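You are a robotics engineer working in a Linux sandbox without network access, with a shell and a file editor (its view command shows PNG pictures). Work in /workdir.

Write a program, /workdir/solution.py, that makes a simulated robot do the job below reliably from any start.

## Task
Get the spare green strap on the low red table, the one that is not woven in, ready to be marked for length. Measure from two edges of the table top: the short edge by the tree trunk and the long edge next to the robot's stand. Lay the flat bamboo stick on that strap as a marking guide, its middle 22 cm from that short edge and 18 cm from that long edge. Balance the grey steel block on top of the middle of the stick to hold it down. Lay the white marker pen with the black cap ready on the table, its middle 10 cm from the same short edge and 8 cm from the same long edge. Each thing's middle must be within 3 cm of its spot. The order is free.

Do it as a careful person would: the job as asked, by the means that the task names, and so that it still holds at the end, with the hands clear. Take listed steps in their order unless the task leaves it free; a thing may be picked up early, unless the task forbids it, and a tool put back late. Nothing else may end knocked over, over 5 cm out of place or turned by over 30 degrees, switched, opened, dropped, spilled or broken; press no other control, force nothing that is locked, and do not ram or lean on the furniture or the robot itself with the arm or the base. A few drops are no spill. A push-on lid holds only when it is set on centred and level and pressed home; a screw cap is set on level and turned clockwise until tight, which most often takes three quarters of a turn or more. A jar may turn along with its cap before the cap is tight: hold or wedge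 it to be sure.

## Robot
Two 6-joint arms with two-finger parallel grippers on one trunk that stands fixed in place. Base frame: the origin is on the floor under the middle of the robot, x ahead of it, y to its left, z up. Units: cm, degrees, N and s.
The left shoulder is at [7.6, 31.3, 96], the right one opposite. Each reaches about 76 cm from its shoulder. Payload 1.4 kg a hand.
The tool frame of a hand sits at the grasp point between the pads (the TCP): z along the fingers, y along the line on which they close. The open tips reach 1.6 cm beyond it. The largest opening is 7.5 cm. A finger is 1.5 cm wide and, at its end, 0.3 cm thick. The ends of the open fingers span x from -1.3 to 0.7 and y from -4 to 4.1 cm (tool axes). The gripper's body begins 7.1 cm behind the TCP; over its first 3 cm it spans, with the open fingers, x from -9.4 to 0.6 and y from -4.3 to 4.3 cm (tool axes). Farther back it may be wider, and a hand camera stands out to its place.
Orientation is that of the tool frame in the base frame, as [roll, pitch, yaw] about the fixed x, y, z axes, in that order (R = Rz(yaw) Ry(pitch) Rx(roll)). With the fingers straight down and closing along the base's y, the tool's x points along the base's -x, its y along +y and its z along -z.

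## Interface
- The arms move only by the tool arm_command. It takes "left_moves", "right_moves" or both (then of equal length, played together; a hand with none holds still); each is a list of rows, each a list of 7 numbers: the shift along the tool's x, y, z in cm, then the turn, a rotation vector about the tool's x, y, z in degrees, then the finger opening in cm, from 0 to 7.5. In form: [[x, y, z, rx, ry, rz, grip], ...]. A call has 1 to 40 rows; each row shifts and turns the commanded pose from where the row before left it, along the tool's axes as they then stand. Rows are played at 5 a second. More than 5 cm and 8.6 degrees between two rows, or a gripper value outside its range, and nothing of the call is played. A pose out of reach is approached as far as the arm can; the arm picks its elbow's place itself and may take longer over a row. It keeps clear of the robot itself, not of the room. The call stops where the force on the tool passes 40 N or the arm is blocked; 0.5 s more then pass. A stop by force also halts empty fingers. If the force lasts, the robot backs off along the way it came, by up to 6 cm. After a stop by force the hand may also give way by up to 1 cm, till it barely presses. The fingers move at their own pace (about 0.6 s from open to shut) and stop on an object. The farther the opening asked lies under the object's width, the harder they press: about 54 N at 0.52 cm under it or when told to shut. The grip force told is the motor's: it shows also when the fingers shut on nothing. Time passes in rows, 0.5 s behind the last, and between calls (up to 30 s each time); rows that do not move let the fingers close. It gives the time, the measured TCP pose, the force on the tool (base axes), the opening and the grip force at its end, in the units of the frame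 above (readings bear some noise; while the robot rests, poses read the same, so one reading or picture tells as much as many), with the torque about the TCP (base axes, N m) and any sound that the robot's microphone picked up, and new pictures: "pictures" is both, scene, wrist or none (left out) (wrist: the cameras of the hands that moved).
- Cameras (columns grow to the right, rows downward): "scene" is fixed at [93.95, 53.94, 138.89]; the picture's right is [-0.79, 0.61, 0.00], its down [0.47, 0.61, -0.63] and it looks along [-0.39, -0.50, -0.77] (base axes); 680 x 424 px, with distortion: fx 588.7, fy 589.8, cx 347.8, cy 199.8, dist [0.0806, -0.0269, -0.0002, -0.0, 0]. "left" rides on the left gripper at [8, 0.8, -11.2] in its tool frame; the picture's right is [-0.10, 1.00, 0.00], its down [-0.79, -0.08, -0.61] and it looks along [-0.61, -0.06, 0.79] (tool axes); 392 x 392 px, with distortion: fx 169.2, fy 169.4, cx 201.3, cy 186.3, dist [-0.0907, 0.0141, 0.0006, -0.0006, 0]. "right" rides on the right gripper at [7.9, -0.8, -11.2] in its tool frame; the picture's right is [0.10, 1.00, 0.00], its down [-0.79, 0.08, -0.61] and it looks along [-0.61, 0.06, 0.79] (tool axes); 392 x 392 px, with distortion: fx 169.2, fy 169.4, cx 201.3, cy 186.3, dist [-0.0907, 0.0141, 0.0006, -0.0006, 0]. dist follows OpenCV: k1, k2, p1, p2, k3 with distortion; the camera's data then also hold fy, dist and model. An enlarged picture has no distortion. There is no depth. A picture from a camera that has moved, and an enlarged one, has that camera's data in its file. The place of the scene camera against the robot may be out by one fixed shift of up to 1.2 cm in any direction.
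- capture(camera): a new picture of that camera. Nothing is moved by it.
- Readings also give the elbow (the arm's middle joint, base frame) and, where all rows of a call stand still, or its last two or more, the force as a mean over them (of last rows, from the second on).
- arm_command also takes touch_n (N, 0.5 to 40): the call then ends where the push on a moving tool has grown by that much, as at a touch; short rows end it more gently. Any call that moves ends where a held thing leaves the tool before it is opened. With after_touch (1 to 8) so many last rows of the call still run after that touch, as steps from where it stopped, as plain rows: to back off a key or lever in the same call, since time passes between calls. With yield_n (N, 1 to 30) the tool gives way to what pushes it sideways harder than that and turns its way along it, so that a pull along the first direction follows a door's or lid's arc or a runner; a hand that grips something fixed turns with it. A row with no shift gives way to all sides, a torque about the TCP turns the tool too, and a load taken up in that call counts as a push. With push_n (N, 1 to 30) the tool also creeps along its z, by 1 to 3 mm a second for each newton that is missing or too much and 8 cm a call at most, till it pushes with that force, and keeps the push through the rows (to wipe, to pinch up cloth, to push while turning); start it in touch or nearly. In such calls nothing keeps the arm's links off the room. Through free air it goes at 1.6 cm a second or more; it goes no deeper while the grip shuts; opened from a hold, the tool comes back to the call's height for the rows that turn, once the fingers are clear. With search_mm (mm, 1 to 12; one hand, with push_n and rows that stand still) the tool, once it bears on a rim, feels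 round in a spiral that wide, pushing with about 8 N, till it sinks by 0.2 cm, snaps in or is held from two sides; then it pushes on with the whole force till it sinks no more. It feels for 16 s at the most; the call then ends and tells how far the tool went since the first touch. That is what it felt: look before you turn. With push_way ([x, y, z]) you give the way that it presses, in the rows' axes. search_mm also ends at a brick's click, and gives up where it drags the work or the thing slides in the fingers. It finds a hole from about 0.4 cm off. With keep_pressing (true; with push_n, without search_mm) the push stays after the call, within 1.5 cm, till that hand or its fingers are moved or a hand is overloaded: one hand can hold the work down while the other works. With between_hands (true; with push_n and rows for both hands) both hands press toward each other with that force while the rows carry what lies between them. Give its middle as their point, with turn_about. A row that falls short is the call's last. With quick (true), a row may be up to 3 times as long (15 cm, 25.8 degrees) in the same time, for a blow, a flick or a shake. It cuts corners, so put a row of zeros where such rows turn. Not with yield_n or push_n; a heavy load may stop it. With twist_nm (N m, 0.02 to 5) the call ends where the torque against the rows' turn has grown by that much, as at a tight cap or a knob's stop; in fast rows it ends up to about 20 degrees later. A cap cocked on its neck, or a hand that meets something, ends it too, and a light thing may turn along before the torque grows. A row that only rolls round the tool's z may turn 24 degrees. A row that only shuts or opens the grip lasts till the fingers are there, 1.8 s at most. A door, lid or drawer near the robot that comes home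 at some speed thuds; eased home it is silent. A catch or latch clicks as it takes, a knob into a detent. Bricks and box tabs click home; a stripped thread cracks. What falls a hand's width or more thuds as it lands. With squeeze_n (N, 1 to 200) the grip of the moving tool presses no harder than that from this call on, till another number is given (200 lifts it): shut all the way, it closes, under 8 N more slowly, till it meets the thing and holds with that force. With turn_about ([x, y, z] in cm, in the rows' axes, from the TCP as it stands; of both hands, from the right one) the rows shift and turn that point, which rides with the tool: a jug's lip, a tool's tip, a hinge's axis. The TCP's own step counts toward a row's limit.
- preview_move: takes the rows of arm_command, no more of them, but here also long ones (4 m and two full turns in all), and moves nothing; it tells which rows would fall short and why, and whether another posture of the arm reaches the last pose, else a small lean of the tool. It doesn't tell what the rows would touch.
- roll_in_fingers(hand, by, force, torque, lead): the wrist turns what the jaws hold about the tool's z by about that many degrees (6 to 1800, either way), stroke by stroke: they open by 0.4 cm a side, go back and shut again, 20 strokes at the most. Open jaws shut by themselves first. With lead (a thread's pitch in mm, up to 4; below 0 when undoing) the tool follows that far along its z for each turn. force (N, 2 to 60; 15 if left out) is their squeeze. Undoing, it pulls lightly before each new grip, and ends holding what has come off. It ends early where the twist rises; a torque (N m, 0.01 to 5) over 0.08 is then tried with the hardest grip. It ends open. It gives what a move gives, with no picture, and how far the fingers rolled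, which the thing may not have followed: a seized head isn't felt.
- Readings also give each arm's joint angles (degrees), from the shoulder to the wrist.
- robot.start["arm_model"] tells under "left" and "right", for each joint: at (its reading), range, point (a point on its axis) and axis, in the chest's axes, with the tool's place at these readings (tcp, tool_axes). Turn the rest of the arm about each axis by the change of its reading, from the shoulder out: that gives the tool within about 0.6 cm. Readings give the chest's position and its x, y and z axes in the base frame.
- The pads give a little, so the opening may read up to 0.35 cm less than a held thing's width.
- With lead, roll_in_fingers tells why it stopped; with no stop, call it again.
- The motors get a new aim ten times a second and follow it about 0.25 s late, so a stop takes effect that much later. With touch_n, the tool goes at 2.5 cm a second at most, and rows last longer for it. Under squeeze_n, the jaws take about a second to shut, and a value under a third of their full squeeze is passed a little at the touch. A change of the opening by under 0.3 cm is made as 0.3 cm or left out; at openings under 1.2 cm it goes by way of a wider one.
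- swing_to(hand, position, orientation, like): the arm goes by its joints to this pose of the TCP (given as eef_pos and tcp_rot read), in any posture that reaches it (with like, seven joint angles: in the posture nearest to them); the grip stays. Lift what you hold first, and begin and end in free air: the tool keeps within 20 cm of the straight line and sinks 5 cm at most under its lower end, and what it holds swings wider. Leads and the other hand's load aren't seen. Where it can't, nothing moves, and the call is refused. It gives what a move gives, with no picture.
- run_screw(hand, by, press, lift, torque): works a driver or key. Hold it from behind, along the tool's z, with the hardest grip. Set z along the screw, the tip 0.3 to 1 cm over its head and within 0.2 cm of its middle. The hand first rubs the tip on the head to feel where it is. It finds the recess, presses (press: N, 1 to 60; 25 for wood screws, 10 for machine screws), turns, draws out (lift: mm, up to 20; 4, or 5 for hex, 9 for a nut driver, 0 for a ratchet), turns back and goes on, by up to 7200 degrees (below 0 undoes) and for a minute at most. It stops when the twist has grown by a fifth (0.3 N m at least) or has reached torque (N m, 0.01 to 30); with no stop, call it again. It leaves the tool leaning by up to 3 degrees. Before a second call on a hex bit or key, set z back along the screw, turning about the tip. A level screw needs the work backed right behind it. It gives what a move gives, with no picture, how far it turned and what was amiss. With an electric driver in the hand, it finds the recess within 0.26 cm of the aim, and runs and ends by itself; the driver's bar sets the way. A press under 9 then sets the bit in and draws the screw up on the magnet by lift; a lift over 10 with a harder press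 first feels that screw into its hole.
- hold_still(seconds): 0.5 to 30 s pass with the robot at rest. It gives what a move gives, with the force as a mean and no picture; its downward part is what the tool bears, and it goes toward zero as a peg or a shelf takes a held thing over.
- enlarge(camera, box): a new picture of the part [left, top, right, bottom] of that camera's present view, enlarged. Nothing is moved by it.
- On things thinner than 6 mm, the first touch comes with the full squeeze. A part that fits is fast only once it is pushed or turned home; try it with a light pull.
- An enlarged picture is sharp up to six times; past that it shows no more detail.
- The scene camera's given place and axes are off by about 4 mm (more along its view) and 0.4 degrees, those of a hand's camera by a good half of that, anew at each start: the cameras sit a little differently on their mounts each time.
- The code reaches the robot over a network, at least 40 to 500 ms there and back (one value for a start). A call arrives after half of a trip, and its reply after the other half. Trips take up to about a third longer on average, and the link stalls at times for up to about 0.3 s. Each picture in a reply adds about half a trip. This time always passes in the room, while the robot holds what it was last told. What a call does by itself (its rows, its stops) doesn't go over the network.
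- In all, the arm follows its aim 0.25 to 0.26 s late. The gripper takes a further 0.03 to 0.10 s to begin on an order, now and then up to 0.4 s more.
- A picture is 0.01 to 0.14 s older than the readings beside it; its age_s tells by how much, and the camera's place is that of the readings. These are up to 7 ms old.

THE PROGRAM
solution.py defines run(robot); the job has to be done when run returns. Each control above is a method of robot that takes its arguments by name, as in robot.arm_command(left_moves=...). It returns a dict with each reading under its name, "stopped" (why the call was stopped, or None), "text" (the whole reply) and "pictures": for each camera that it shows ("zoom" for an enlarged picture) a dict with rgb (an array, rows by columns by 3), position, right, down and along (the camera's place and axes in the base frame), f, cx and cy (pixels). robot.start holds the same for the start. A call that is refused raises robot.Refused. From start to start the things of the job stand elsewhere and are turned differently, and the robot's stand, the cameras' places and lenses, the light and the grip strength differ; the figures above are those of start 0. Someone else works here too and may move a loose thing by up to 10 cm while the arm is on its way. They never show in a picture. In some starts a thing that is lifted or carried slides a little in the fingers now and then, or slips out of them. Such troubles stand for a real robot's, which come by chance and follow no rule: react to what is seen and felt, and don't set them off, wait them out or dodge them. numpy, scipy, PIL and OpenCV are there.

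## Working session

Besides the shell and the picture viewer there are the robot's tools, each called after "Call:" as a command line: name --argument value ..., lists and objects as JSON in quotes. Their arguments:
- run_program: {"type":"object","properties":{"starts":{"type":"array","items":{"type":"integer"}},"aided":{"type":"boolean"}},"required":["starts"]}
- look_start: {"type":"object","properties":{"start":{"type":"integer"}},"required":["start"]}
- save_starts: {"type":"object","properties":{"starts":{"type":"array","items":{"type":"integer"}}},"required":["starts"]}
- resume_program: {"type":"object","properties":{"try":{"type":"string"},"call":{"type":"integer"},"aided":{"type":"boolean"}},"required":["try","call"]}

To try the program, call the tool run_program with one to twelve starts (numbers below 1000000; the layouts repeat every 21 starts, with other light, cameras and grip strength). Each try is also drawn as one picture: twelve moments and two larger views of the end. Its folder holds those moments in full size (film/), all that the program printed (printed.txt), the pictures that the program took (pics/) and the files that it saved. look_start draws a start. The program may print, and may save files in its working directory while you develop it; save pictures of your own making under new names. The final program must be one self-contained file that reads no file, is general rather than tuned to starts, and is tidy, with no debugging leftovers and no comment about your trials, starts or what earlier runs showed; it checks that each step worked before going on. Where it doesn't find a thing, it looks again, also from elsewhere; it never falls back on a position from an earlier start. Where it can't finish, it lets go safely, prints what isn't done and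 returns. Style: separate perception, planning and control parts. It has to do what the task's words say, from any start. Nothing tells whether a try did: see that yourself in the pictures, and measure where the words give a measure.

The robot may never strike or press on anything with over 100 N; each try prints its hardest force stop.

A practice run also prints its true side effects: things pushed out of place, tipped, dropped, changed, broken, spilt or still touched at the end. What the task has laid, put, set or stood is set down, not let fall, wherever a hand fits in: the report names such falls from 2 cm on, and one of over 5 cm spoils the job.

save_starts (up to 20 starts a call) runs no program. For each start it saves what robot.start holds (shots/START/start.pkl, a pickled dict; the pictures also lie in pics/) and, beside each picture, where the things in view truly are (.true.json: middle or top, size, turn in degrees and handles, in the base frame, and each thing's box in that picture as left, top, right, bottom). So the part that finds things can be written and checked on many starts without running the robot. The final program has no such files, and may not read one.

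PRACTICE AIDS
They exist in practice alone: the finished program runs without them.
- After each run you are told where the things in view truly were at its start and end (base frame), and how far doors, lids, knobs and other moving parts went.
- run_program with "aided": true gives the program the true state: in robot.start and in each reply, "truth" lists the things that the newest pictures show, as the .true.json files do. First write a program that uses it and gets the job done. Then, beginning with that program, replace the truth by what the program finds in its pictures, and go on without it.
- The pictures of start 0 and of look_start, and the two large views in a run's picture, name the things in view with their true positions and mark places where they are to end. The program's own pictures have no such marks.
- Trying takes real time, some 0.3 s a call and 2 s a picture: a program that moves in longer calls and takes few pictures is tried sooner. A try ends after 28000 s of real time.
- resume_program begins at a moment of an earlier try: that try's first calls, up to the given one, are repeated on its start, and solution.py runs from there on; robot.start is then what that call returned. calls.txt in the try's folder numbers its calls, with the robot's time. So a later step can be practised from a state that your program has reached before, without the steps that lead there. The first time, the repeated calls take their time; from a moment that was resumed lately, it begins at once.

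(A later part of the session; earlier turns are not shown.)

```bash
cd /workdir/dev; awk '/^move/{c++} c==2' ../runs/013_start58/out.txt | awk '/truth gripped/{f=1} f{print} /truth opened/{exit}' | tail -22 | sed -E 's/ +/ /g; s/ F\[.*\]//' | cut -c1-140; echo;  awk '/^move/{c++} c==3' ../runs/013_start58/out.txt | awk '/truth held/{f=1} f{print} /truth risen/{exit}' | sed -E 's/ +/ /g; s/ F\[.*\]//' | cut -c1-140
```

```text
truth gripped stick(4.60,28.70 y2.7 f0.00)
 send l [ 3.04 28.61 1.93 2.73 30.16 0.33] lag [ 0.43 -0.04 0.66 -0.1 0.63 -0.01] w1.86
 send l [ 3.28 28.71 3.98 2.6 30.46 0.4 ] lag [-0.19 0.14 -0.61 -0.03 -0.33 0.08] w1.86
 send l [ 2.77 28.84 3.95 2.48 29.87 0.59] lag [-0.28 0.22 -0.98 -0.25 -0.29 0.26] w1.86
 send l [ 0.55 23.89 4.37 7. 29.26 0.53] lag [-0.38 0.23 -0.56 -0.43 -0.9 0.28] w1.86
 send l [-0.78 18.53 5.37 11.89 30.23 -0.51] lag [ 0.39 -0.17 0.44 -0.23 0.08 -0.67] w1.86
 send l [-3.16 13.62 5.32 16.48 30.03 -0.5 ] lag [ 0.13 -0.13 0.39 -0.33 -0.12 -0.59] w1.86
 send l [-5.11 8.61 5.44 21.18 29.83 -0.5 ] lag [ 0.28 -0.18 0.51 -0.32 -0.32 -0.5 ] w1.86
 look#11 l q0.81 err [-0.68 0.17 -0.62 4.48 -2.5 -0.69]
truth held stick(-2.91,9.51 y22.3 f2.88) 0.90 stick(-2.93,9.42 y22.2 f2.76)
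 send l [-5.71 9.31 2.94 21.65 30.32 1.24] lag [-0.01 0.43 -0.46 -0.1 -0.33 0.74] w1.86
 look#12 l q0.72 err [-0.35 -0.1 -0.71 4.67 -2.33 -0.44]
truth held stick(-4.09,9.69 y22.0 f1.14) 0.94 stick(-3.92,9.71 y21.9 f1.03)
 send l [-5.5 8.94 2.45 21.64 30.58 0.57] lag [-0.27 0.65 -0.86 0.25 -0.24 1.31] w1.86
 send l [-4.87 8.21 3.27 21.49 30.97 -0.44] lag [0.24 0.2 0.11 0.1 0.15 0.3 ] w1.86
 send l [-5.87 9.43 2.03 21.65 30.38 0.91] lag [-0.54 0.87 -0.98 0.27 -0.44 1.65] w1.86
 send l [-5.77 9.38 2.19 21.69 30.48 0.65] lag [ 0.1 -0.06 0.16 0.04 0.1 -0.25] w1.86
truth down stick(-4.48,10.03 y21.9 f0.48) stick(-3.95,9.36 y21.5 f0.10)
miss 0.00
 send l [-5.67 9.24 2.3 21.69 30.58 0.48] lag [ 0.21 -0.19 0.27 0.03 0.19 -0.42] w5.36
truth opened

truth held block(-4.02,9.15 y20.3 f2.98) 0.97 block(-4.20,9.11 y20.4 f3.10)
support stick(-5.01,10.13 y20.4 f0.10) 0.97
 send r [-5.21 10.08 5.37 21.27 22.16 -0.26] lag [0.7 0.24 0.64 0.3 1.4 0.33] w3.99
 send r [-5.23 10.02 5.34 21.27 22.16 -0.26] lag [0.59 0.42 0.76 0.3 1.4 0.33] w3.99
 send r [-5.16 9.91 5.33 21.13 22.16 -0.35] lag [0.59 0.5 0.9 0.16 1.4 0.23] w3.99
 send r [-5.26 9.8 5.09 21.1 21.86 -0.44] lag [0.46 0.46 0.99 0.13 1.1 0.14] w3.99
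 send r [-5.45 9.63 4.49 21.06 21.66 -0.54] lag [0.27 0.29 0.72 0.09 0.9 0.05] w3.99
 send r [-5.47 9.65 4.3 21.06 21.66 -0.54] lag [0.28 0.24 0.74 0.09 0.9 0.05] w3.99
 look#18 r q0.80 err [-0.75 -1.92 -0.61 0.35 -2.2 0.53]
truth held block(-5.03,9.73 y21.0 f1.87) 0.94 block(-5.03,9.76 y21.1 f1.84)
support stick(-4.79,10.07 y20.4 f0.10) 0.99
 send r [-4.81 10.05 4.17 20.77 22. 0.07] lag [0.46 0.49 0.76 0.21 1.5 0.12] w3.99
 send r [-4.71 9.91 4.19 20.57 22. 0.07] lag [0.49 0.52 0.93 0.01 1.5 0.12] w3.99
 send r [-4.76 9.77 3.82 20.47 21.8 0.07] lag [ 0.44 0.39 0.89 -0.08 1.3 0.12] w3.99
 send r [-4.76 9.82 3.52 20.57 21.8 0.07] lag [0.48 0.34 0.92 0.02 1.3 0.12] w3.99
 send r [-4.69 9.87 3.28 20.57 21.8 0.07] lag [0.56 0.34 1.01 0.02 1.3 0.12] w3.99
 send r [-4.66 9.91 3.1 20.57 21.9 0.07] lag [0.59 0.37 1.16 0.01 1.4 0.12] w3.99
 send r [-4.57 10.02 3.03 20.53 21.7 -0.02] lag [ 0.69 0.49 1.42 -0.02 1.2 0.03] w3.99
 send r [-4.84 10.03 2.84 20.85 21.3 0.25] lag [-0.27 0.01 -0.19 0.32 -0.4 0.27] w3.99
truth down block(-4.55,10.09 y20.7 f0.39) block(-4.70,9.85 y20.4 f0.80)
 look#19 r q0.74 err [-0.54 -2.02 -0.46 0.33 -2. 0.43]
truth held block(-4.36,10.02 y20.5 f0.54) 0.99 block(-4.34,9.98 y20.6 f0.53)
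support stick(-4.72,10.18 y20.4 f0.10) 0.98
miss -0.03
 send r [-4.61 9.89 2.98 20.69 21.5 0.07] lag [-0.26 -0.03 -0.2 0.18 -0.4 0.18] w7.37
truth opened
 send r [-4.57 9.87 4.35 20.55 21.5 -0.03] lag [-0.22 -0.05 -0.83 0.04 -0.4 0.09] w7.37
 send r [-4.46 9.87 13.5 20.59 21.6 0.07] lag [-0.11 -0.04 -0.68 0.08 -0.3 0.18] w7.37
truth risen
```

```bash
cd /workdir/dev; wc -l p*.py; cat p6_arm.py
```

```text
  130 p1_head.py
  244 p2_view.py
   55 p3_hand.py
  195 p4_things.py
  304 p5_plan.py
  185 p6_arm.py
  202 p7_job.py
 1315 total


# ------------------------------------------------------------------ control

STIFFNESS = (80.0, 74.0, 1.0, 80.0, 10.0, 10.0, 10.0)        # of the joints, N m a radian
WIDE_OPEN = 7.5


class Interrupted(Exception):
    """A step did not go as planned; the table has to be looked at anew."""


class Stuck(Exception):
    """The job cannot go on."""


def read_pose(reply, hand):
    return pose(Rotation.from_euler("xyz", reply[hand + "_tcp_rot"], degrees=True).as_matrix(), reply[hand + "_eef_pos"])


class Arm:
    """One arm, steered in true stances over the table.

    The motors are told aim plus boost, where boost makes up for the sag under a load.
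    The reading trails the aim.  error is the truth less the reading, as last seen by the hand's camera."""

    def __init__(self, robot, hand):
        self.robot, self.hand = robot, hand
        self.reply = robot.start
        self.mount = np.linalg.inv(read_pose(robot.start, hand)) @ camera_pose(robot.start["pictures"][hand])
        self.table = np.eye(4)
        self.aim = self.reading
        self.boost, self.error = np.zeros(6), np.zeros(6)
        self.weight = self.held_width = 0.0
        self.opening = WIDE_OPEN
        self.located = self.astray = False

    def refer_to(self, table):
        self.aim = pose_stance(np.linalg.inv(table) @ self.table @ stance_pose(self.aim))
        self.table = table

    @property
    def reading(self):
        return pose_stance(np.linalg.inv(self.table) @ read_pose(self.reply, self.hand))

    @property
    def stance(self):
        return self.reading + self.error

    @property
    def lag(self):
        return self.reading - self.aim

    @property
    def width(self):
        return self.reply[self.hand + "_grip_width"]

    def needed_boost(self):
        """The change of aim that bends each joint's spring just enough to bear the weight in the hand."""
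        start = self.robot.start
        model = start["arm_model"][self.hand]
        tool = read_pose(self.reply, self.hand)
        link, bends = pose(np.array(start["chest axes"]).T, start["chest position"]), []
        for axis, point, at, angle, stiffness in zip(model["axis"], model["point"], model["at"],
                                                     self.reply[self.hand + "_joint angles"], STIFFNESS):
            axis, point = link[:3, :3] @ axis, apply(link, point)
            torque = self.weight * np.cross(axis, tool[:3, 3] - point)[2] / 100
            bends.append((np.r_[0, 0, 0, axis * np.degrees(torque / stiffness)], point))
            link = nudged(link, np.r_[0, 0, 0, axis * (angle - at)], point)
        for bend, point in reversed(bends):
            tool = nudged(tool, bend, point)
        return pose_stance(np.linalg.inv(self.table) @ tool) - self.reading

    def send(self, aims, opening=None, speed=3.0, rest=0, **options):
        """Lead the aim through these stances, starting and ending gently; speed is in cm a row."""
        boost = self.needed_boost()
        knots = np.array([self.aim + self.boost, *(within_reach(self.table, self.hand, aim + boost) for aim in aims)])
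        self.aim, self.boost = knots[-1] - boost, boost
        self.opening = self.opening if opening is None else opening
        rows = [[*step, float(self.opening)] for step in tool_steps(knots, speed) + [[0.0] * 6] * rest]
        for first in range(0, len(rows), 40):
            self.reply = self.robot.arm_command(**{self.hand + "_moves": rows[first:first + 40]}, **options)
            short = any("out of reach" in key for key in self.reply)
            trace("send", self, short)
            slipped = self.width < 0.6 * self.held_width
            if slipped or self.reply["stopped"]:
                self.aim, self.boost, self.weight, self.astray = self.reading, np.zeros(6), 0.0, True
                self.held_width *= not slipped
                raise Interrupted("the load has slipped out of the fingers" if slipped else self.reply["stopped"])
            if short:
                self.aim, self.astray = self.reading if np.linalg.norm(self.lag[:3]) > 1.6 else self.aim, True
                return

    def go(self, *stances, opening=None, speed=3.0):
        """Travel through true stances, as near as the soft joints come unaided."""
        self.send([stance - self.error for stance in stances], opening, speed)

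    def restate_aim(self):
        """After a call that ended early the motors' aim is not known exactly: set it anew, in free air."""
        if self.astray:
            self.astray = False
            tool = self.table @ stance_pose(self.aim)
            self.reply = self.robot.swing_to(
                hand=self.hand, position=tool[:3, 3].tolist(), like=list(self.reply[self.hand + "_joint angles"]),
                orientation=Rotation.from_matrix(tool[:3, :3]).as_euler("xyz", degrees=True).tolist())
            trace("send", self, "RESTATED")

    def shift(self, change, opening=None, speed=1.5):
        self.send([self.aim + change], opening, speed)

    def approach(self, stance, opening=None, speed=1.5):
        """Move the aim by what the tool lacks of the stance, which makes up for friction."""
        self.shift(stance - self.stance, opening, speed)

    def lower(self, stance, least, slack):
        """Sink till the tool is only least over the stance, or falls behind its aim, as it does on a touch.

        On the way the tool is drawn in line with the stance, and sinks more slowly while it is off by over slack."""
        left = np.r_[direction(stance[3] + 90), 0, 0, 0, 0]
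        height, free_lag = self.stance[2] - stance[2], self.lag[2]
        for _ in range(30):
            if height < least or self.lag[2] > min(free_lag + 0.2, 1.1 + 0.06 * self.weight):
                return
            off = (stance - self.stance) @ left if height > 0.15 else 0.0
            step = min(0.33 if abs(off) < slack else 0.15, height - least + 0.1)
            self.shift(off * left - step * UP)
            before, height = height, self.stance[2] - stance[2]
            if height > 0.2 or height < before - step / 2:
                free_lag = self.lag[2]

    def relax(self):
        """Hand the weight over to what lies below and let the joints' springs go slack."""
        self.weight = 0.0
        self.send([self.reading], speed=1.2)

    def bear(self, weight):
        self.weight = weight
        self.send([self.aim], speed=1.2)

    def rise(self, height, speed=1.5):
        """Go straight up after coming down.  The aim first crosses the band in which friction holds the joints."""
        lag = self.lag
        across = self.aim + 2 * lag * min(1.0, 1.2 / (np.linalg.norm(lag[:3]) + 1e-6)) * (lag[2] > 0)
        self.send([across, across + height * UP], speed=speed)

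    def pinch(self, squeeze, widths):
        """Shut the fingers; False if they hold nothing of such a width."""
        self.send([self.aim], 0.0, rest=6, squeeze_n=squeeze)
        if widths[0] < self.width < widths[1]:
            self.held_width = self.width
        return self.held_width > 0

    def release(self, clearance):
        """Open the fingers by so much on each side."""
        self.held_width = 0.0
        self.send([self.aim], min(max(self.width, 2.0) + 2 * clearance, WIDE_OPEN), rest=4)

    def look(self, landmarks=None, things=()):
        """The hand camera's view of the table top, and whether the camera could be located in it.

        Where it could, the error is renewed.  The things are those that may hide the landmarks."""
        view = View(self.robot.capture(camera=self.hand)["pictures"][self.hand])
        read = pose_stance(np.linalg.inv(self.table) @ view.pose @ np.linalg.inv(self.mount))
        tool = stance_pose(read + self.error)
        view.pose = tool @ self.mount
        view = view.without([apply(tool, part) for part in hand_parts(self.width)])
        spread = np.array([0.8, 0.8, 0.6, 2.0, 2.0, 2.0] if self.located else [1.3, 1.3, 1.3, 3.5, 3.5, 3.5])
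        camera, quality = settle_view(view.without([thing.corners(0.2) for thing in things]), landmarks, tool[:3, 3], spread)
        if quality > LEAST_FIT:
            view.pose, self.located = camera, True
            self.error = pose_stance(camera @ np.linalg.inv(self.mount)) - read
        trace("look", self, quality, view)
        return view.over_table(), quality > LEAST_FIT


def tool_steps(knots, speed):
    """Shifts and turns, each in the tool's axes, that lead smoothly through the stances."""
    legs = np.diff(knots, axis=0)
    length = np.r_[0, np.cumsum(np.maximum(np.linalg.norm(legs[:, :3], axis=1) / speed,
                                           np.abs(legs[:, 3:]).sum(axis=1) / min(2.4 * speed, 7.5)) + 1e-6)]
    count = int(np.ceil(length[-1])) + (2 if length[-1] > 1 else 0)
    pace = np.cumsum(np.minimum(np.minimum(np.arange(1, count + 1), np.arange(count, 0, -1)), 2))
    stances = np.array([np.interp(np.r_[0, pace] * length[-1] / pace[-1], length, part) for part in knots.T]).T
    steps = [np.linalg.inv(stance_pose(before)) @ stance_pose(after) for before, after in zip(stances, stances[1:])]
    return [[*step[:3, 3].tolist(), *turn_vector(step[:3, :3]).tolist()] for step in steps]
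```

```bash
cd /workdir/dev; cat p7_job.py
```

```text
# ------------------------------------------------------------------ the job

PARKED = {"left": (30.0, 35.0, 78.0), "right": (30.0, -35.0, 78.0)}         # in the base frame
LOOKOUTS = [{"left": (-15, 19, 23, 0, 10, 0), "right": (-15, -15, 23, 0, 10, 0)},
            {"left": (-12, 24, 18, -30, 10, 0), "right": (-12, -22, 18, 30, 10, 0)},
            {"left": (-19, 8, 26, 15, 0, 0), "right": (-19, -20, 26, 0, 0, 0)}]
WEIGHT = {"stick": 0.0, "block": 9.2, "pen": 0.0}
SQUEEZE = {"stick": 30.0, "block": 200.0, "pen": 30.0}
HELD_WIDTH = {"stick": (1.3, 2.6), "block": (3.4, 4.5), "pen": (1.2, 2.3)}
CARRY_SPEED = {"stick": 2.0, "block": 1.4, "pen": 2.0}
STRAP_CLEARANCE = 0.3       # the stick is taken and let go so much higher, as a touch drags the loose strap
TILL_TOUCH = -1.5           # a height that is not reached before a touch
MOST_MOVES, FUSSY_MOVES = 20, 10
TASKS = {"stick": "the bamboo stick does not lie at its spot on the spare strap",
         "block": "the steel block is not balanced on the stick", "pen": "the marker pen does not lie at its spot"}


class Job:
    """Looks the table over, makes the move that is most needed, and so on till nothing is left to do."""

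    def __init__(self, robot):
        self.robot = robot
        self.arms = {hand: Arm(robot, hand) for hand in HANDS}
        self.table = self.layout = self.load = None
        self.close_views, self.failed = [], []
        self.undone = list(TASKS)

    def work(self):
        self.locate_table()
        for count in range(MOST_MOVES + 1):
            try:
                self.survey()
                self.undone = undone(self.layout, strict=count < FUSSY_MOVES)
                trace("layout", self.layout, self.undone)
                if not self.undone or count == MOST_MOVES:
                    return
                self.perform(self.choose_move())
            except (Interrupted, self.robot.Refused) as reason:
                print(f"Looking again: {reason}")
                trace("interrupted", reason)

    def locate_table(self):
        table, quality = find_table(self.robot.start["pictures"]["scene"])
        for _ in range(2):
            if quality < LEAST_FIT:
                for arm in self.arms.values():
                    self.park(arm)
                table, quality = find_table(self.robot.capture(camera="scene")["pictures"]["scene"])
        if quality < LEAST_FIT / 2:
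            raise Stuck("the red table is not to be seen")
        self.table = table
        for arm in self.arms.values():
            arm.refer_to(table)

    def park(self, arm):
        arm.go(np.r_[apply(np.linalg.inv(arm.table), PARKED[arm.hand]), 0.0, 10.0, 0.0])

    def survey(self):
        """Look the table over with both hands' cameras, from further lookouts if something is not seen."""
        views, self.close_views, found = self.close_views, [], "table"
        for lookouts in LOOKOUTS:
            for arm in sorted(self.arms.values(), key=lambda arm: abs(arm.stance[1])):
                arm.go(np.array(lookouts[arm.hand], float), opening=WIDE_OPEN)
                arm.restate_aim()
            views += [view for view, located in (arm.look() for arm in self.arms.values()) if located]
            found = read_layout(views, self.layout) if views else found
            if isinstance(found, Layout):
                self.layout = found
                return
        raise Stuck(f"the {found} is not to be seen")

    def choose_move(self):
        planner = Planner(self.table, self.layout.straps, {hand: arm.error for hand, arm in self.arms.items()}, self.failed)
        for name in self.undone:
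            if name != "block" or "stick" not in self.undone:
                move = next_move(planner, self.layout, name)
                trace("move", move)
                if move:
                    return move
        raise Stuck("what is left to move is out of reach")

    def perform(self, move):
        arm = self.arms[move.hand]
        for other in self.arms.values():
            if other is not arm:
                self.park(other)
        try:
            self.take(arm, move)
            origin = self.load
            self.carry(arm, move.goal, move.give.heading)
            if not self.set_down(arm, move.goal, move.give.heading):
                self.carry(arm, origin.thing, origin.stance[3])
                self.set_down(arm, origin.thing, origin.stance[3])
                raise Interrupted("the stick is not where it was")
        except Interrupted:
            self.failed.append(move)
            raise
        finally:
            self.let_go(arm)

    def look(self, arm):
        things = self.layout.others(self.load.thing.name) + [self.load.at(arm.stance)] if self.load else self.layout.others()
        return arm.look(self.layout.landmarks, things)

    def take(self, arm, move):
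        """Come down on the thing, looking at it twice on the way, and pinch it."""
        thing, name = move.thing, move.thing.name
        stance = move.take.stance(thing)
        arm.go(stance + 13.0 * UP, stance + 5.5 * UP)
        for height in (SIZE[name][2] + 1.2, 0.9):
            view, located = self.look(arm)
            thing = find_again(view, thing)
            if thing is None:
                self.close_views = [view] if located else []
                raise Interrupted(f"the {name} is not where it was")
            stance = move.take.stance(thing)
            arm.approach(stance + height * UP, OPENING[name])
        arm.approach(stance + (STRAP_CLEARANCE if name == "stick" and thing.foot > 0.05 else 0.0) * UP)
        trace("truth", "before grip", thing)
        if arm.stance[2] > stance[2] + 1.2:
            raise Interrupted(f"the fingers did not get down beside the {name}")
        if not arm.pinch(SQUEEZE[name], HELD_WIDTH[name]):
            raise Interrupted(f"the fingers did not shut on the {name}")
        self.load = Load.pinched(replace(thing, yaw=arm.stance[3]), arm.stance, play=0.0)
        trace("truth", "gripped", self.load.at(arm.stance))

    def carry(self, arm, goal, heading):
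        """Lift the load and bring it over the goal."""
        arm.bear(WEIGHT[goal.name])
        start = np.r_[arm.stance[:4], self.load.stance[4:]]
        route = carry_route(self.table, arm.hand, self.load, start, self.load.stance_for(goal, heading),
                            self.layout.others(goal.name))
        arm.rise(max(route[0][2] - start[2] - 1.0, 0.0))
        for stance in route:
            arm.go(stance, speed=CARRY_SPEED[goal.name])

    def sight(self, arm, goal):
        """See how the load sits in the fingers.  Gives the goal, which on the stick follows the stick as it is seen;
        None if the stick is not there."""
        view = self.look(arm)[0]
        self.load = Load.pinched(find_held(view, self.load.at(arm.stance)), arm.stance, play=0.5)
        if not on_stick(goal):
            return goal
        stick, quality = fit_thing(view.without([self.load.thing.corners(0.3)]), self.layout.stick, WELL_KNOWN)
        trace("support", stick, quality)
        return block_goal(stick, self.layout.strap) if quality > LEAST_FIT else None

    def set_down(self, arm, goal, heading):
        """Lower the load onto the goal, looking twice on the way, and let go; False if the stick is not there for it.

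        On the stick, the block is lifted and lowered again, with an allowance, if it is seen to stand off the middle."""
        allowance = 0.0
        for tries_left in (2, 1, 0):
            for least in (1.1, STRAP_CLEARANCE if goal.name == "stick" else TILL_TOUCH):
                seen = self.sight(arm, goal)
                if seen is None:
                    return False
                stance = self.load.stance_for(seen.shifted(0.0, allowance), heading)
                arm.approach(np.r_[stance[:2], min(stance[2] + max(least, 0.0) + 0.9, arm.stance[2]), stance[3:]])
                arm.lower(stance, least, slack=0.15 if goal.foot > 0.05 else 0.6)
            arm.relax()
            trace("truth", "down", self.load.at(arm.stance), seen)
            seen = self.sight(arm, goal) if on_stick(goal) and tries_left else None
            miss = seen.local(self.load.thing.xy)[1] if seen else 0.0
            trace("miss", miss)
            if abs(miss) < 0.33:
                break
            allowance -= 0.6 * np.clip(miss, -0.6, 0.6)
            arm.bear(WEIGHT[goal.name])
            arm.rise(2.0)
        self.load = None
        arm.release(1.7)
        trace("truth", "opened")
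        return True

    def let_go(self, arm):
        """Set down what is still held, right where it is, open the fingers and rise."""
        load, self.load = self.load, None
        try:
            if load and arm.held_width:
                arm.lower(arm.stance - load.at(arm.stance).foot * UP, TILL_TOUCH, slack=1.0)
                arm.relax()
        finally:
            if arm.opening == 0.0:
                arm.release(0.7)
            arm.rise(2.0)
            arm.shift(9.0 * UP, speed=2.5)
            trace("truth", "risen")


def run(robot):
    job = Job(robot)
    try:
        job.work()
    except (Stuck, Interrupted, robot.Refused) as reason:
        print(f"Stopped: {reason}")
    for name in job.undone:
        print(f"Not done: {TASKS[name]}.")
    if not job.undone:
        print("Done: the stick lies on the spare strap, the block is balanced on it and the pen lies ready.")
```

```bash
cd /workdir/dev; cat p1_head.py p5_plan.py
```

```text
"""Lay the bamboo stick on the spare strap, balance the steel block on it, lay the pen ready.

Lengths are in cm, angles in degrees.  Nearly everything is worked out in the table's frame:
its origin is the middle of the top, x leads across it away from the robot's stand, y along it
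toward the tree trunk (the left end, seen from the stand), z up.
"""
from copy import copy
from dataclasses import dataclass, replace

import cv2
import numpy as np
from scipy import ndimage
from scipy.spatial.transform import Rotation

HANDS = ("left", "right")
TOP = np.array([44.0, 63.0])        # the table top, across and along
CORNER_RADIUS = 3.3
SKIRT_DEPTH = 4.5
SIZE = {"stick": (18.0, 2.2, 0.7), "block": (12.0, 4.0, 2.5), "pen": (13.5, 1.8, 1.8),
        "strap": (36.0, 1.5, 0.1)}  # of the spare strap, the stretch round the stick's spot


def spot(from_short_edge, from_long_edge):
    return np.array([from_long_edge - TOP[0] / 2, TOP[1] / 2 - from_short_edge])


STICK_SPOT = spot(22.0, 18.0)
PEN_SPOT = spot(10.0, 8.0)


# ------------------------------------------------------------------ geometry

def pose(rotation=np.eye(3), position=(0.0, 0.0, 0.0)):
    matrix = np.eye(4)
    matrix[:3, :3], matrix[:3, 3] = rotation, position
    return matrix


def turn(vector):
    return Rotation.from_rotvec(vector, degrees=True).as_matrix()


def turn_vector(rotation):
    return Rotation.from_matrix(rotation).as_rotvec(degrees=True)


def apply(matrix, points):
    return np.asarray(points, float) @ matrix[:3, :3].T + matrix[:3, 3]


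def nudged(matrix, change, pivot=None):
    """The pose shifted by change[:3] and turned by change[3:] about the pivot (its own origin)."""
    pivot = matrix[:3, 3] if pivot is None else pivot
    rotation = turn(change[3:])
    return pose(rotation, pivot - rotation @ pivot + change[:3]) @ matrix


def difference(target, origin):
    """The change that nudges origin into target."""
    return np.r_[target[:3, 3] - origin[:3, 3], turn_vector(target[:3, :3] @ origin[:3, :3].T)]


def direction(yaw):
    return np.array([np.cos(np.radians(yaw)), np.sin(np.radians(yaw))])


def bearing(vector):
    return np.degrees(np.arctan2(vector[1], vector[0]))


def wrap(angle, period=360.0):
    return (angle + period / 2) % period - period / 2


def at_height(xy, z):
    xy = np.asarray(xy, float)
    return np.concatenate([xy, np.broadcast_to(z, xy.shape[:-1])[..., None]], axis=-1)


def box_corners(xs, ys, zs):
    return np.array([[x, y, z] for x in xs for y in ys for z in zs], float)


def inside_table(xy):
    """How far points lie inside the edges of the table top."""
    return np.min(TOP / 2 - np.abs(np.asarray(xy)[..., :2]), axis=-1)


@dataclass(frozen=True)
class Thing:
    """A thing that lies flat.  Its yaw leads along it, for the pen toward the cap."""
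    name: str
    xy: np.ndarray
    yaw: float
    foot: float = 0.0

    @property
    def frame(self):
        return pose(turn([0, 0, self.yaw]), [*self.xy, self.foot])

    @property
    def top(self):
        return self.foot + SIZE[self.name][2]

    def shifted(self, along, across):
        return replace(self, xy=self.xy + along * direction(self.yaw) + across * direction(self.yaw + 90))

    def corners(self, margin=0.0):
        length, width, height = SIZE[self.name]
        sides = np.array([-1.0, 1.0])
        return apply(self.frame, box_corners(sides * (length / 2 + margin), sides * (width / 2 + margin), (0, height)))

    def local(self, xy):
        """Points as (along, across) from the thing's middle."""
        along = direction(self.yaw)
        return (np.asarray(xy)[..., :2] - self.xy) @ np.array([along, [-along[1], along[0]]]).T

    def distance(self, xy):
        """How far points lie outside the thing's footprint (below 0 inside)."""
        beyond = np.abs(self.local(xy)) - np.array(SIZE[self.name][:2]) / 2
        return np.linalg.norm(np.maximum(beyond, 0), axis=-1) + np.minimum(beyond.max(axis=-1), 0)

    def rim(self):
        length, width, _ = SIZE[self.name]
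        points = [[x, y, 0] for x in np.linspace(-length / 2, length / 2, 13) for y in (-width / 2, 0, width / 2)]
        return apply(self.frame, points)[:, :2]

    def gap(self, other):
        return min(self.distance(other.rim()).min(), other.distance(self.rim()).min())


# ------------------------------------------------------------------ planning
#
# A stance is a pose of the tool as (x, y, z, heading, tilt, lean): fingers down and closing across
# the heading, then tilted toward the heading, then leaned to its left.

YAW_AXIS = {"left": np.array([6.0, 30.0]), "right": np.array([6.0, -30.0])}
SHOULDER = np.array([2.0, 96.0])                # out from the yaw axis, and its height
ARM_LENGTH, WRIST_LINK, ROLL_RANGE = 51.6, 7.4, 108.0
WRIST_IN_TOOL = np.array([-4.4, 0.0, -16.63])
FINGERS_DOWN = np.diag([-1.0, 1.0, -1.0])
UP = np.array([0, 0, 1.0, 0, 0, 0])

TIP_HEIGHT = {"stick": 0.0, "block": 0.6, "pen": 0.3}       # of the fingertips over a thing's foot
OPENING = {"stick": 5.0, "block": 7.0, "pen": 4.6}
OFFSETS = {"stick": np.arange(-6.0, 6.1, 1.5), "block": np.array([-1.5, 0.0, 1.5]), "pen": np.arange(-4.5, 4.6, 1.5)}
OFFSET_COST = {"stick": 0.025, "block": 0.8, "pen": 0.06}
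LEANS = {"stick": (0.0,), "block": (0.0, -8.0, 8.0), "pen": (0.0, -7.0, 7.0, -14.0, 14.0)}
TILTS = np.arange(0.0, 41.0, 5.0)
MOST_TILT = {"stick": 40.0, "block": 30.0, "pen": 40.0}     # a heavy thing held out flat overtaxes the wrist
STRAP_COST = {"stick": 1.5, "block": 0.3, "pen": 1.0}       # of a finger that comes down on a strap
RELAY_COST = 4.0
CARRY_HEIGHT = 3.0


def stance_turns(stances):
    angles = stances[..., [3, 5, 4]] * [1, 1, -1]
    turns = Rotation.from_euler("ZXY", angles.reshape(-1, 3), degrees=True).as_matrix()
    return turns.reshape(stances.shape[:-1] + (3, 3)) @ FINGERS_DOWN


def stance_pose(stance):
    return pose(stance_turns(stance), stance[:3])


def pose_stance(tool):
    heading, lean, tilt = Rotation.from_matrix(tool[:3, :3] @ FINGERS_DOWN).as_euler("ZXY", degrees=True)
    return np.r_[tool[:3, 3], heading, -tilt, lean]


def posture(table, hand, stances):
    """The cm left till the arm is stretched, and the wrist's roll."""
    axes = table[:3, :3] @ stance_turns(stances)
    wrist = apply(table, stances[..., :3]) + axes @ WRIST_IN_TOOL
    out = wrist[..., :2] - YAW_AXIS[hand]
    radius = np.linalg.norm(out, axis=-1)
    outward, upward = np.einsum("...i,...ij->...j", out / radius[..., None], axes[..., :2, :]), axes[..., 2, :]
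    pitch = np.arctan2(outward[..., 2], -upward[..., 2])
    span = np.hypot(radius - WRIST_LINK * np.sin(pitch) - SHOULDER[0], wrist[..., 2] + WRIST_LINK * np.cos(pitch) - SHOULDER[1])
    hinge = outward * np.cos(pitch)[..., None] + upward * np.sin(pitch)[..., None]
    return ARM_LENGTH - span, np.degrees(np.arctan2(hinge[..., 1], -hinge[..., 0]))


def spare_reach(table, hand, stances):
    """The cm left till the arm is stretched; below 0 also where the wrist cannot roll so far."""
    spare, roll = posture(table, hand, stances)
    return np.where(np.abs(roll) < ROLL_RANGE, spare, -1.0)


def within_reach(table, hand, stance):
    """The stance, drawn in toward the shoulder as far as the arm needs."""
    inward = apply(np.linalg.inv(table), at_height(YAW_AXIS[hand], 0.0)) - stance[:3]
    lack = max(0.1 - posture(table, hand, stance)[0], 0.0)
    return stance + 1.25 * lack * np.r_[direction(bearing(inward)), 0, 0, 0, 0]


def grip_stances(name, xy, foot, heading, offset, tilt, lean):
    """The stances that pinch a thing at an offset along the heading from its middle (all broadcast)."""
    heading, offset, tilt, lean = np.broadcast_arrays(heading, offset, tilt, lean)
    h, t, l = np.radians([heading, tilt, lean])
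    ahead, left = offset - 0.7 * np.sin(t), -0.7 * np.sin(l)
    z = foot + TIP_HEIGHT[name] + 1.6 * np.cos(t) + 0.5 * np.sin(t) + np.abs(np.sin(l)) * SIZE[name][1] / 2
    parts = (xy[..., 0] + ahead * np.cos(h) - left * np.sin(h), xy[..., 1] + ahead * np.sin(h) + left * np.cos(h), z)
    return np.stack(np.broadcast_arrays(*parts, wrap(heading), tilt, lean), axis=-1)


@dataclass(frozen=True)
class Grip:
    heading: float
    offset: float
    tilt: float
    lean: float

    def stance(self, thing):
        """The stance for this grip on the thing, turned with it if it lies a little differently."""
        heading = self.heading + wrap(thing.yaw - self.heading, 180)
        return grip_stances(thing.name, thing.xy, thing.foot, heading, self.offset, self.tilt, self.lean)


@dataclass(frozen=True)
class Move:
    """One hand takes a thing with one grip and sets it down, as goal, with the same offset and tilt."""
    hand: str
    thing: Thing
    take: Grip
    goal: Thing
    give: Grip
    cost: float


class Planner:
    """Chooses hands, grips and places, from the table's frame and what lies on it.

    errors tell by how much each hand truly lies off its reading; failed are moves not to be repeated as they were."""

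    def __init__(self, table, straps, errors, failed):
        self.table, self.straps, self.errors, self.failed = table, straps, errors, failed

    def grip_costs(self, hand, places, obstacles, leans):
        """Over (place, offset, tilt): the cost of the best grip, with its heading and lean."""
        name = places[0].name
        xy = np.array([place.xy for place in places]).reshape(-1, 1, 1, 1, 1, 2)
        foot, yaw = (np.array([getattr(place, key) for place in places]).reshape(-1, 1, 1, 1, 1) for key in ("foot", "yaw"))
        stances = grip_stances(name, xy, foot, yaw + np.array([[0.0], [180.0]]), OFFSETS[name][:, None, None, None],
                               TILTS[:, None, None], np.array(leans))
        spare = spare_reach(self.table, hand, stances - self.errors[hand])
        cost = 0.2 * np.maximum(4.5 - spare, 0) ** 2 + 3.0 * np.maximum(1.5 - spare, 0) ** 2 + 0.012 * stances[..., 5] ** 2
        cost = np.where(spare > -0.9, cost, np.inf)
        ahead = np.moveaxis(direction(stances[..., 3]), 0, -1)
        for side in (-1, 1):
            for out in (SIZE[name][1] / 2 + 0.5, OPENING[name] / 2):
                finger = stances[..., :2] + side * out * ahead[..., ::-1] * [-1, 1]
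                cost = cost + STRAP_COST[name] * Plan.at(self.straps, finger)
                for other in obstacles:
                    cost = cost + 1.5 * np.maximum(1.8 - other.distance(finger), 0) ** 2
        behind = stances[..., :2] - 12 * ahead
        cost = cost + 0.05 * np.maximum(np.abs(behind[..., 1]) - TOP[1] / 2, 0)
        for other in obstacles:
            cost = cost + 0.3 * np.maximum(stances[..., 4] - 30, 0) * (other.distance(behind) < 4) * (other.top > 1.5)
        cost = cost.reshape(cost.shape[:3] + (-1,))
        choice = np.argmin(cost, axis=-1)[..., None]
        chosen = np.take_along_axis(stances.reshape(cost.shape + (6,)), choice[..., None], axis=-2)[..., 0, :]
        return cost.min(axis=-1), chosen[..., 3], chosen[..., 5]

    @staticmethod
    def style_costs(goal):
        """Over (offset, tilt): how awkward the grip is.  Stacking needs a good view, which a tool held out flat lacks."""
        offsets = OFFSETS[goal.name][:, None]
        cost = OFFSET_COST[goal.name] * offsets ** 2 + 0.002 * (TILTS - 20) ** 2 + 8.0 * (TILTS > MOST_TILT[goal.name])
        return cost + (goal.foot > 0.05) * (0.08 * offsets ** 2 + 0.025 * np.maximum(TILTS - 25, 0) ** 2)

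    def repeat_costs(self, hand, thing):
        """Over (offset, tilt): the cost of gripping the thing much as in a move that failed there."""
        tried = [move.take for move in self.failed if move.hand == hand and move.thing.name == thing.name
                 and np.linalg.norm(move.thing.xy - thing.xy) < 2.0]
        return sum(0.5 + 1.5 * (np.abs(OFFSETS[thing.name] - grip.offset) < 2)[:, None] * (np.abs(TILTS - grip.tilt) < 8)
                   for grip in tried)

    def best_move(self, thing, goals, goal_costs, obstacles):
        """The cheapest single move of the thing to one of the goals, or None."""
        moves = []
        for hand in HANDS:
            take, take_heading, lean = self.grip_costs(hand, [thing], obstacles, LEANS[thing.name])
            give, give_heading, _ = self.grip_costs(hand, goals, obstacles, (0.0,))
            cost = take + give + self.style_costs(goals[0]) + self.repeat_costs(hand, thing) + np.reshape(goal_costs, (-1, 1, 1))
            k, i, j = np.unravel_index(np.argmin(cost), cost.shape)
            if np.isfinite(cost[k, i, j]):
                offset, tilt = OFFSETS[thing.name][i], TILTS[j]
                moves.append(Move(hand, thing, Grip(take_heading[0, i, j], offset, tilt, lean[0, i, j]),
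                                  goals[k], Grip(give_heading[k, i, j], offset, tilt, 0.0), cost[k, i, j]))
        return min(moves, key=lambda move: move.cost, default=None)

    def onward_costs(self, places, goals, goal_costs, obstacles):
        """For each place, the cost of the cheapest single move from there to one of the goals."""
        costs = []
        for hand in HANDS:
            take = self.grip_costs(hand, places, obstacles, (0.0,))[0]
            give = self.grip_costs(hand, goals, obstacles, (0.0,))[0] + np.reshape(goal_costs, (-1, 1, 1))
            costs.append((take + give.min(axis=0) + self.style_costs(goals[0])).min(axis=(1, 2)))
        return np.min(costs, axis=0)

    def free_places(self, thing, obstacles):
        """Places to rest a thing for a while, well inside the edges and clear of the rest, with their costs."""
        places, costs, near_straps = [], [], cv2.dilate(self.straps, np.ones((13, 13), np.uint8))
        for x in np.arange(-16.0, 8.0, 2.0):
            for y in np.arange(-26.0, 27.0, 2.0):
                for yaw in np.arange(-75.0, 91.0, 15.0):
                    place = Thing(thing.name, np.array([x, y]), yaw)
                    rim = place.rim()
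                    edge = inside_table(rim).min()
                    gap = min([other.distance(rim).min() for other in obstacles], default=9.0)
                    if edge > 1.5 and gap > 2.0:
                        places.append(place)
                        costs.append(5 * Plan.at(self.straps, rim).mean() + Plan.at(near_straps, rim).max()
                                     + 0.4 * max(4 - edge, 0) + 0.5 * max(4.5 - gap, 0)
                                     + 0.02 * np.linalg.norm(place.xy - thing.xy))
        best = np.argsort(costs)[:700]
        return [places[k] for k in best], np.array(costs)[best]

    def relay(self, thing, goals, goal_costs, obstacles, keep_clear=()):
        """A move to a resting place from which the thing can go on well to one of the goals."""
        places, costs = self.free_places(thing, [*obstacles, *keep_clear])
        if not places:
            return None
        onward = np.minimum(self.onward_costs(places, goals, goal_costs, obstacles), 30.0)
        return self.best_move(thing, places, costs + onward + RELAY_COST, obstacles)

    def bring(self, thing, goals, goal_costs, obstacles, keep_clear=()):
        """The first move of the cheaper way to a goal: straight there, or by a resting place."""
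        direct = self.best_move(thing, goals, goal_costs, obstacles)
        if direct is not None and direct.cost < RELAY_COST + min(goal_costs):
            return direct
        moves = [direct, self.relay(thing, goals, goal_costs, obstacles, keep_clear)]
        return min((move for move in moves if move), key=lambda move: move.cost, default=None)


@dataclass(frozen=True)
class Load:
    """A thing in a hand, as it was when the tool stood at the stance."""
    thing: Thing
    stance: np.ndarray

    def at(self, stance):
        turned = stance[3] - self.stance[3]
        xy = stance[:2] + turn([0, 0, turned])[:2, :2] @ (self.thing.xy - self.stance[:2])
        return Thing(self.thing.name, xy, self.thing.yaw + turned, self.thing.foot + stance[2] - self.stance[2])

    @staticmethod
    def pinched(thing, stance, play):
        """The load of a tool at the stance; the fingers hold it within play of their middle."""
        left = direction(stance[3] + 90)
        off = (thing.xy - stance[:2]) @ left
        return Load(replace(thing, xy=thing.xy - left * (off - np.clip(off, -play, play))), stance)

    def stance_for(self, goal, heading):
        """The stance, with about this heading, that holds the thing at the goal."""
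        heading += wrap(goal.yaw - self.thing.yaw - heading + self.stance[3], 180)
        stance = np.r_[self.stance[:3], heading, self.stance[4], 0.0]
        there = self.at(stance)
        return stance + np.r_[goal.xy - there.xy, goal.foot - there.foot, 0, 0, 0]


def carry_route(table, hand, load, start, end, obstacles):
    """Stances from above the start to above the end: low, over the table, round what is high if they can."""
    aside = np.r_[direction(bearing(end - start) + 90), 0, 0, 0, 0]
    count = int(max(np.linalg.norm((end - start)[:2]) / 6.0, abs(end[3] - start[3]) / 20.0)) + 1
    shares, ways = np.linspace(0, 1, 3 * count + 1)[:, None], (0, 0.35, 0.65, 1)
    routes = []
    for swerve in (0.0, -3.0, 3.0, -6.0, 6.0, -9.0, 9.0):
        for turns in (ways, (0, 1, 1, 1), (0, 0, 0, 1)):
            route = start + shares * (end - start) + np.interp(shares, ways, (0, swerve, swerve, 0)) * aside
            route[:, 3] = start[3] + np.interp(shares[:, 0], ways, turns) * (end[3] - start[3])
            carried = [load.at(stance) for stance in route]
            foot = max([CARRY_HEIGHT] + [other.top + 1.8 for other in obstacles for thing in carried
                                         if other.distance(thing.rim()).min() < 1.5])
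            route[:, 2] = load.stance[2] + foot - load.thing.foot
            edge = min(4.0, min(inside_table(thing.xy) for thing in carried))
            short = np.maximum(1.0 - spare_reach(table, hand, route), 0).max()
            routes.append((foot - 0.7 * edge + 2 * short + 0.03 * abs(swerve) + 0.1 * (turns != ways), route[::3]))
    return min(routes, key=lambda entry: entry[0])[1]


def on_the_way(thing, goal):
    """The places that a thing sweeps over on the straight way to its goal."""
    return [Thing(thing.name, thing.xy + share * (goal.xy - thing.xy), thing.yaw + share * wrap(goal.yaw - thing.yaw, 180))
            for share in (0.25, 0.5, 0.75, 1.0)]


def stick_goal(strap):
    """Along the spare strap and on it, as near to the stick's spot as the strap passes."""
    off = strap.xy - STICK_SPOT
    return Thing("stick", STICK_SPOT + off * min(1.0, 2.2 / max(np.linalg.norm(off), 1e-6)), strap.yaw, strap.top)


def block_goal(stick, strap):
    """On the stick's middle, a little toward the narrow strap that bears them both."""
    left = np.clip(-0.4 * strap.local(stick.xy)[1], -0.25, 0.25)
    return Thing("block", stick.xy + left * direction(strap.yaw + 90), stick.yaw, stick.top)


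def on_stick(place):
    return place.name == "block" and place.foot > SIZE["stick"][2] / 2


def undone(layout, strict):
    """The things that do not yet lie as they should.  strict asks for a margin that is worth a second go."""
    stick, block, goal = layout.stick, layout.block, stick_goal(layout.strap)
    weighted = lies_on(block, stick)
    fussy = strict and not weighted
    laid = (np.linalg.norm(stick.xy - STICK_SPOT) < 2.6 and abs(wrap(stick.yaw - goal.yaw, 180)) < (6 if fussy else 15)
            and np.all(np.abs(goal.local(stick.xy)) < ((1.8, 0.85) if fussy else (2.4, 1.2))))
    balanced = laid and weighted and np.all(np.abs(stick.local(block.xy)) < (2.3, 1.1))
    ready = np.linalg.norm(layout.pen.xy - PEN_SPOT) < (1.7 if strict else 2.5)
    return [name for name, done in (("stick", laid), ("block", balanced), ("pen", ready)) if not done]


def next_move(planner, layout, name):
    """The next move toward getting the named thing in place, or None where none is possible."""
    stick, block, pen = layout.others()
    pen_goals = [Thing("pen", PEN_SPOT, yaw) for yaw in np.arange(0.0, 180.0, 10.0)]
    pen_costs = np.array([0.6 * max(4.0 - inside_table(goal.rim()).min(), 0) for goal in pen_goals])
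    laid = stick_goal(layout.strap) if name == "stick" else stick
    block_goals = [block_goal(laid, layout.strap)]
    if name == "stick":
        if block.gap(laid) < 2.5 or block.gap(stick) < 0.5:
            return planner.relay(block, block_goals, [0.0], [stick, pen], keep_clear=on_the_way(stick, laid))
        if pen.gap(laid) < 2.5 or pen.gap(stick) < 0.3:
            return planner.relay(pen, pen_goals, pen_costs, [stick, block], keep_clear=[laid])
        return planner.bring(stick, [laid], [0.0], [block, pen])
    if name == "block":
        if pen.gap(block_goals[0]) < 2.0:
            return planner.relay(pen, pen_goals, pen_costs, [stick, block], keep_clear=block_goals)
        return planner.bring(block, block_goals, [0.0], [pen], keep_clear=[stick])
    return planner.bring(pen, pen_goals, pen_costs, [stick, block])
```

```bash
cd /workdir/dev; cat devtail.py brief.sh build.sh; ls ../runs | tail -12
```

```text
# ---- development only
import pickle as _pickle
np.set_printoptions(precision=2, suppress=True, linewidth=250)
_out = open('out.txt', 'w'); _log = []; _G = {}
_NAMES = {'stick': 'bamboo packing stick', 'block': 'steel weight', 'pen': 'marker pen'}
def _fmt(a):
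    if isinstance(a, Thing): return f"{a.name}({a.xy[0]:.2f},{a.xy[1]:.2f} y{a.yaw:.1f} f{a.foot:.2f})"
    if isinstance(a, (float, np.floating)): return f"{a:.2f}"
    if isinstance(a, tuple): return "[" + " ".join(map(_fmt, a)) + "]"
    if isinstance(a, Layout): return " ".join(map(_fmt, (a.stick, a.block, a.pen, a.strap)))
    if isinstance(a, Grip): return f"h{a.heading:.0f} o{a.offset:.1f} t{a.tilt:.0f} l{a.lean:.0f}"
    if isinstance(a, Move): return f"{a.hand} {_fmt(a.thing)} {_fmt(a.take)} -> {_fmt(a.goal)} {_fmt(a.give)} cost {a.cost:.1f}"
    return str(a)
def _truth():
    robot = _G['robot']
    if 'truth' not in robot.start: return ''
    tt = [t for t in robot.start['truth'] if t['name'] == 'red table top'][0]
    Fi = np.linalg.inv(pose(turn([0, 0, tt['yaw'] - 90]), tt['top'])); o = []
    for t in robot.capture(camera='scene')['truth']:
        for k, n in _NAMES.items():
            if t['name'] == n:
                c = apply(Fi, t['centre']); o.append(f"{k[0]}({c[0]:.1f},{c[1]:.1f} y{t['yaw']+2:.0f} f{c[2]-SIZE[k][2]/2:.2f} t{t['tilt']})")
        if 'spare' in t['name']:
            c = apply(Fi, t['corners'])[:, :2]; a, b = c[np.argmin(c[:, 0])], c[np.argmax(c[:, 0])]
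            o.append(f"strap({a[0]:.1f},{a[1]:.1f} {b[0]:.1f},{b[1]:.1f})")
    return '\n      TRUE ' + ' '.join(o)
def trace(tag, *a):
    if tag == 'send':
        arm, short = a; r = arm.reply; _G['t'] = r['time_s']
        line = f"  send {arm.hand[0]} {arm.stance} lag {arm.reading - arm.aim} w{arm.width:.2f} F{np.round(r[arm.hand + '_ft_force'])}" + (f" SHORT {short}" if short else "") + (f" STOP {r['stopped'][:150]}" if r['stopped'] else "")
        _log.append(('send', arm.hand, arm.aim + arm.boost, arm.weight, arm.table, {k: v for k, v in r.items() if k.startswith(arm.hand)}))
    elif tag == 'look':
        arm, q, v = a; _G['n'] = _G.get('n', 0) + 1
        line = f"  look#{_G['n']} {arm.hand[0]} q{q:.2f} err {arm.error}"
        _log.append(('look', arm.hand, _G['n'], dict(rgb=v.rgb, focal=v.focal, centre=v.centre, lens=v.lens, pose=v.pose, clear=v.clear), arm.stance, arm.width))
    else:
        line = f"{tag} " + " ".join(map(_fmt, a))
        if tag == 'layout': line = f"[{_G.get('t', 0):.0f}s] " + line; _log.append(('layout', {k: (vars(v) if not isinstance(v, np.ndarray) else v.astype(np.float16)) for k, v in vars(a[0]).items()}))
        if tag in ('truth', 'layout'): line += _truth()
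    print(line, file=_out, flush=True)
_run = run
def run(robot):
    _G['robot'] = robot
    try: _run(robot)
    finally: _pickle.dump(_log, open('log.pkl', 'wb'))
#!/bin/bash
# brief.sh run pattern : chosen lines of the log, each with the truth behind it
awk '/TRUE/{sub(/^ +TRUE/," =>"); print prev $0; prev=""; next} {if(prev!="")print prev; prev=$0} END{print prev}' /workdir/runs/$1/out.txt | sed 's/^truth //' | grep -E "$2" | cut -c1-${3:-230}
#!/bin/bash
# build.sh dev | final
cd /workdir/dev
cat p1_head.py p2_view.py p3_hand.py p4_things.py p5_plan.py p6_arm.py p7_job.py > all.py
cat all.py > sol.py; printf '\n\ndef trace(*a):\n    if VERBOSE: print(*a)\nVERBOSE=False\n' >> sol.py
if [ "$1" = final ]; then grep -v '^ *trace(' all.py > ../solution.py
elif [ "$1" = dev ]; then cat all.py devtail.py > ../solution.py; fi
010_start25
011_start5
011_start6
011_start7
011_start8
012_start10
012_start7
012_start9
013_start53
013_start54
013_start57
013_start58
```

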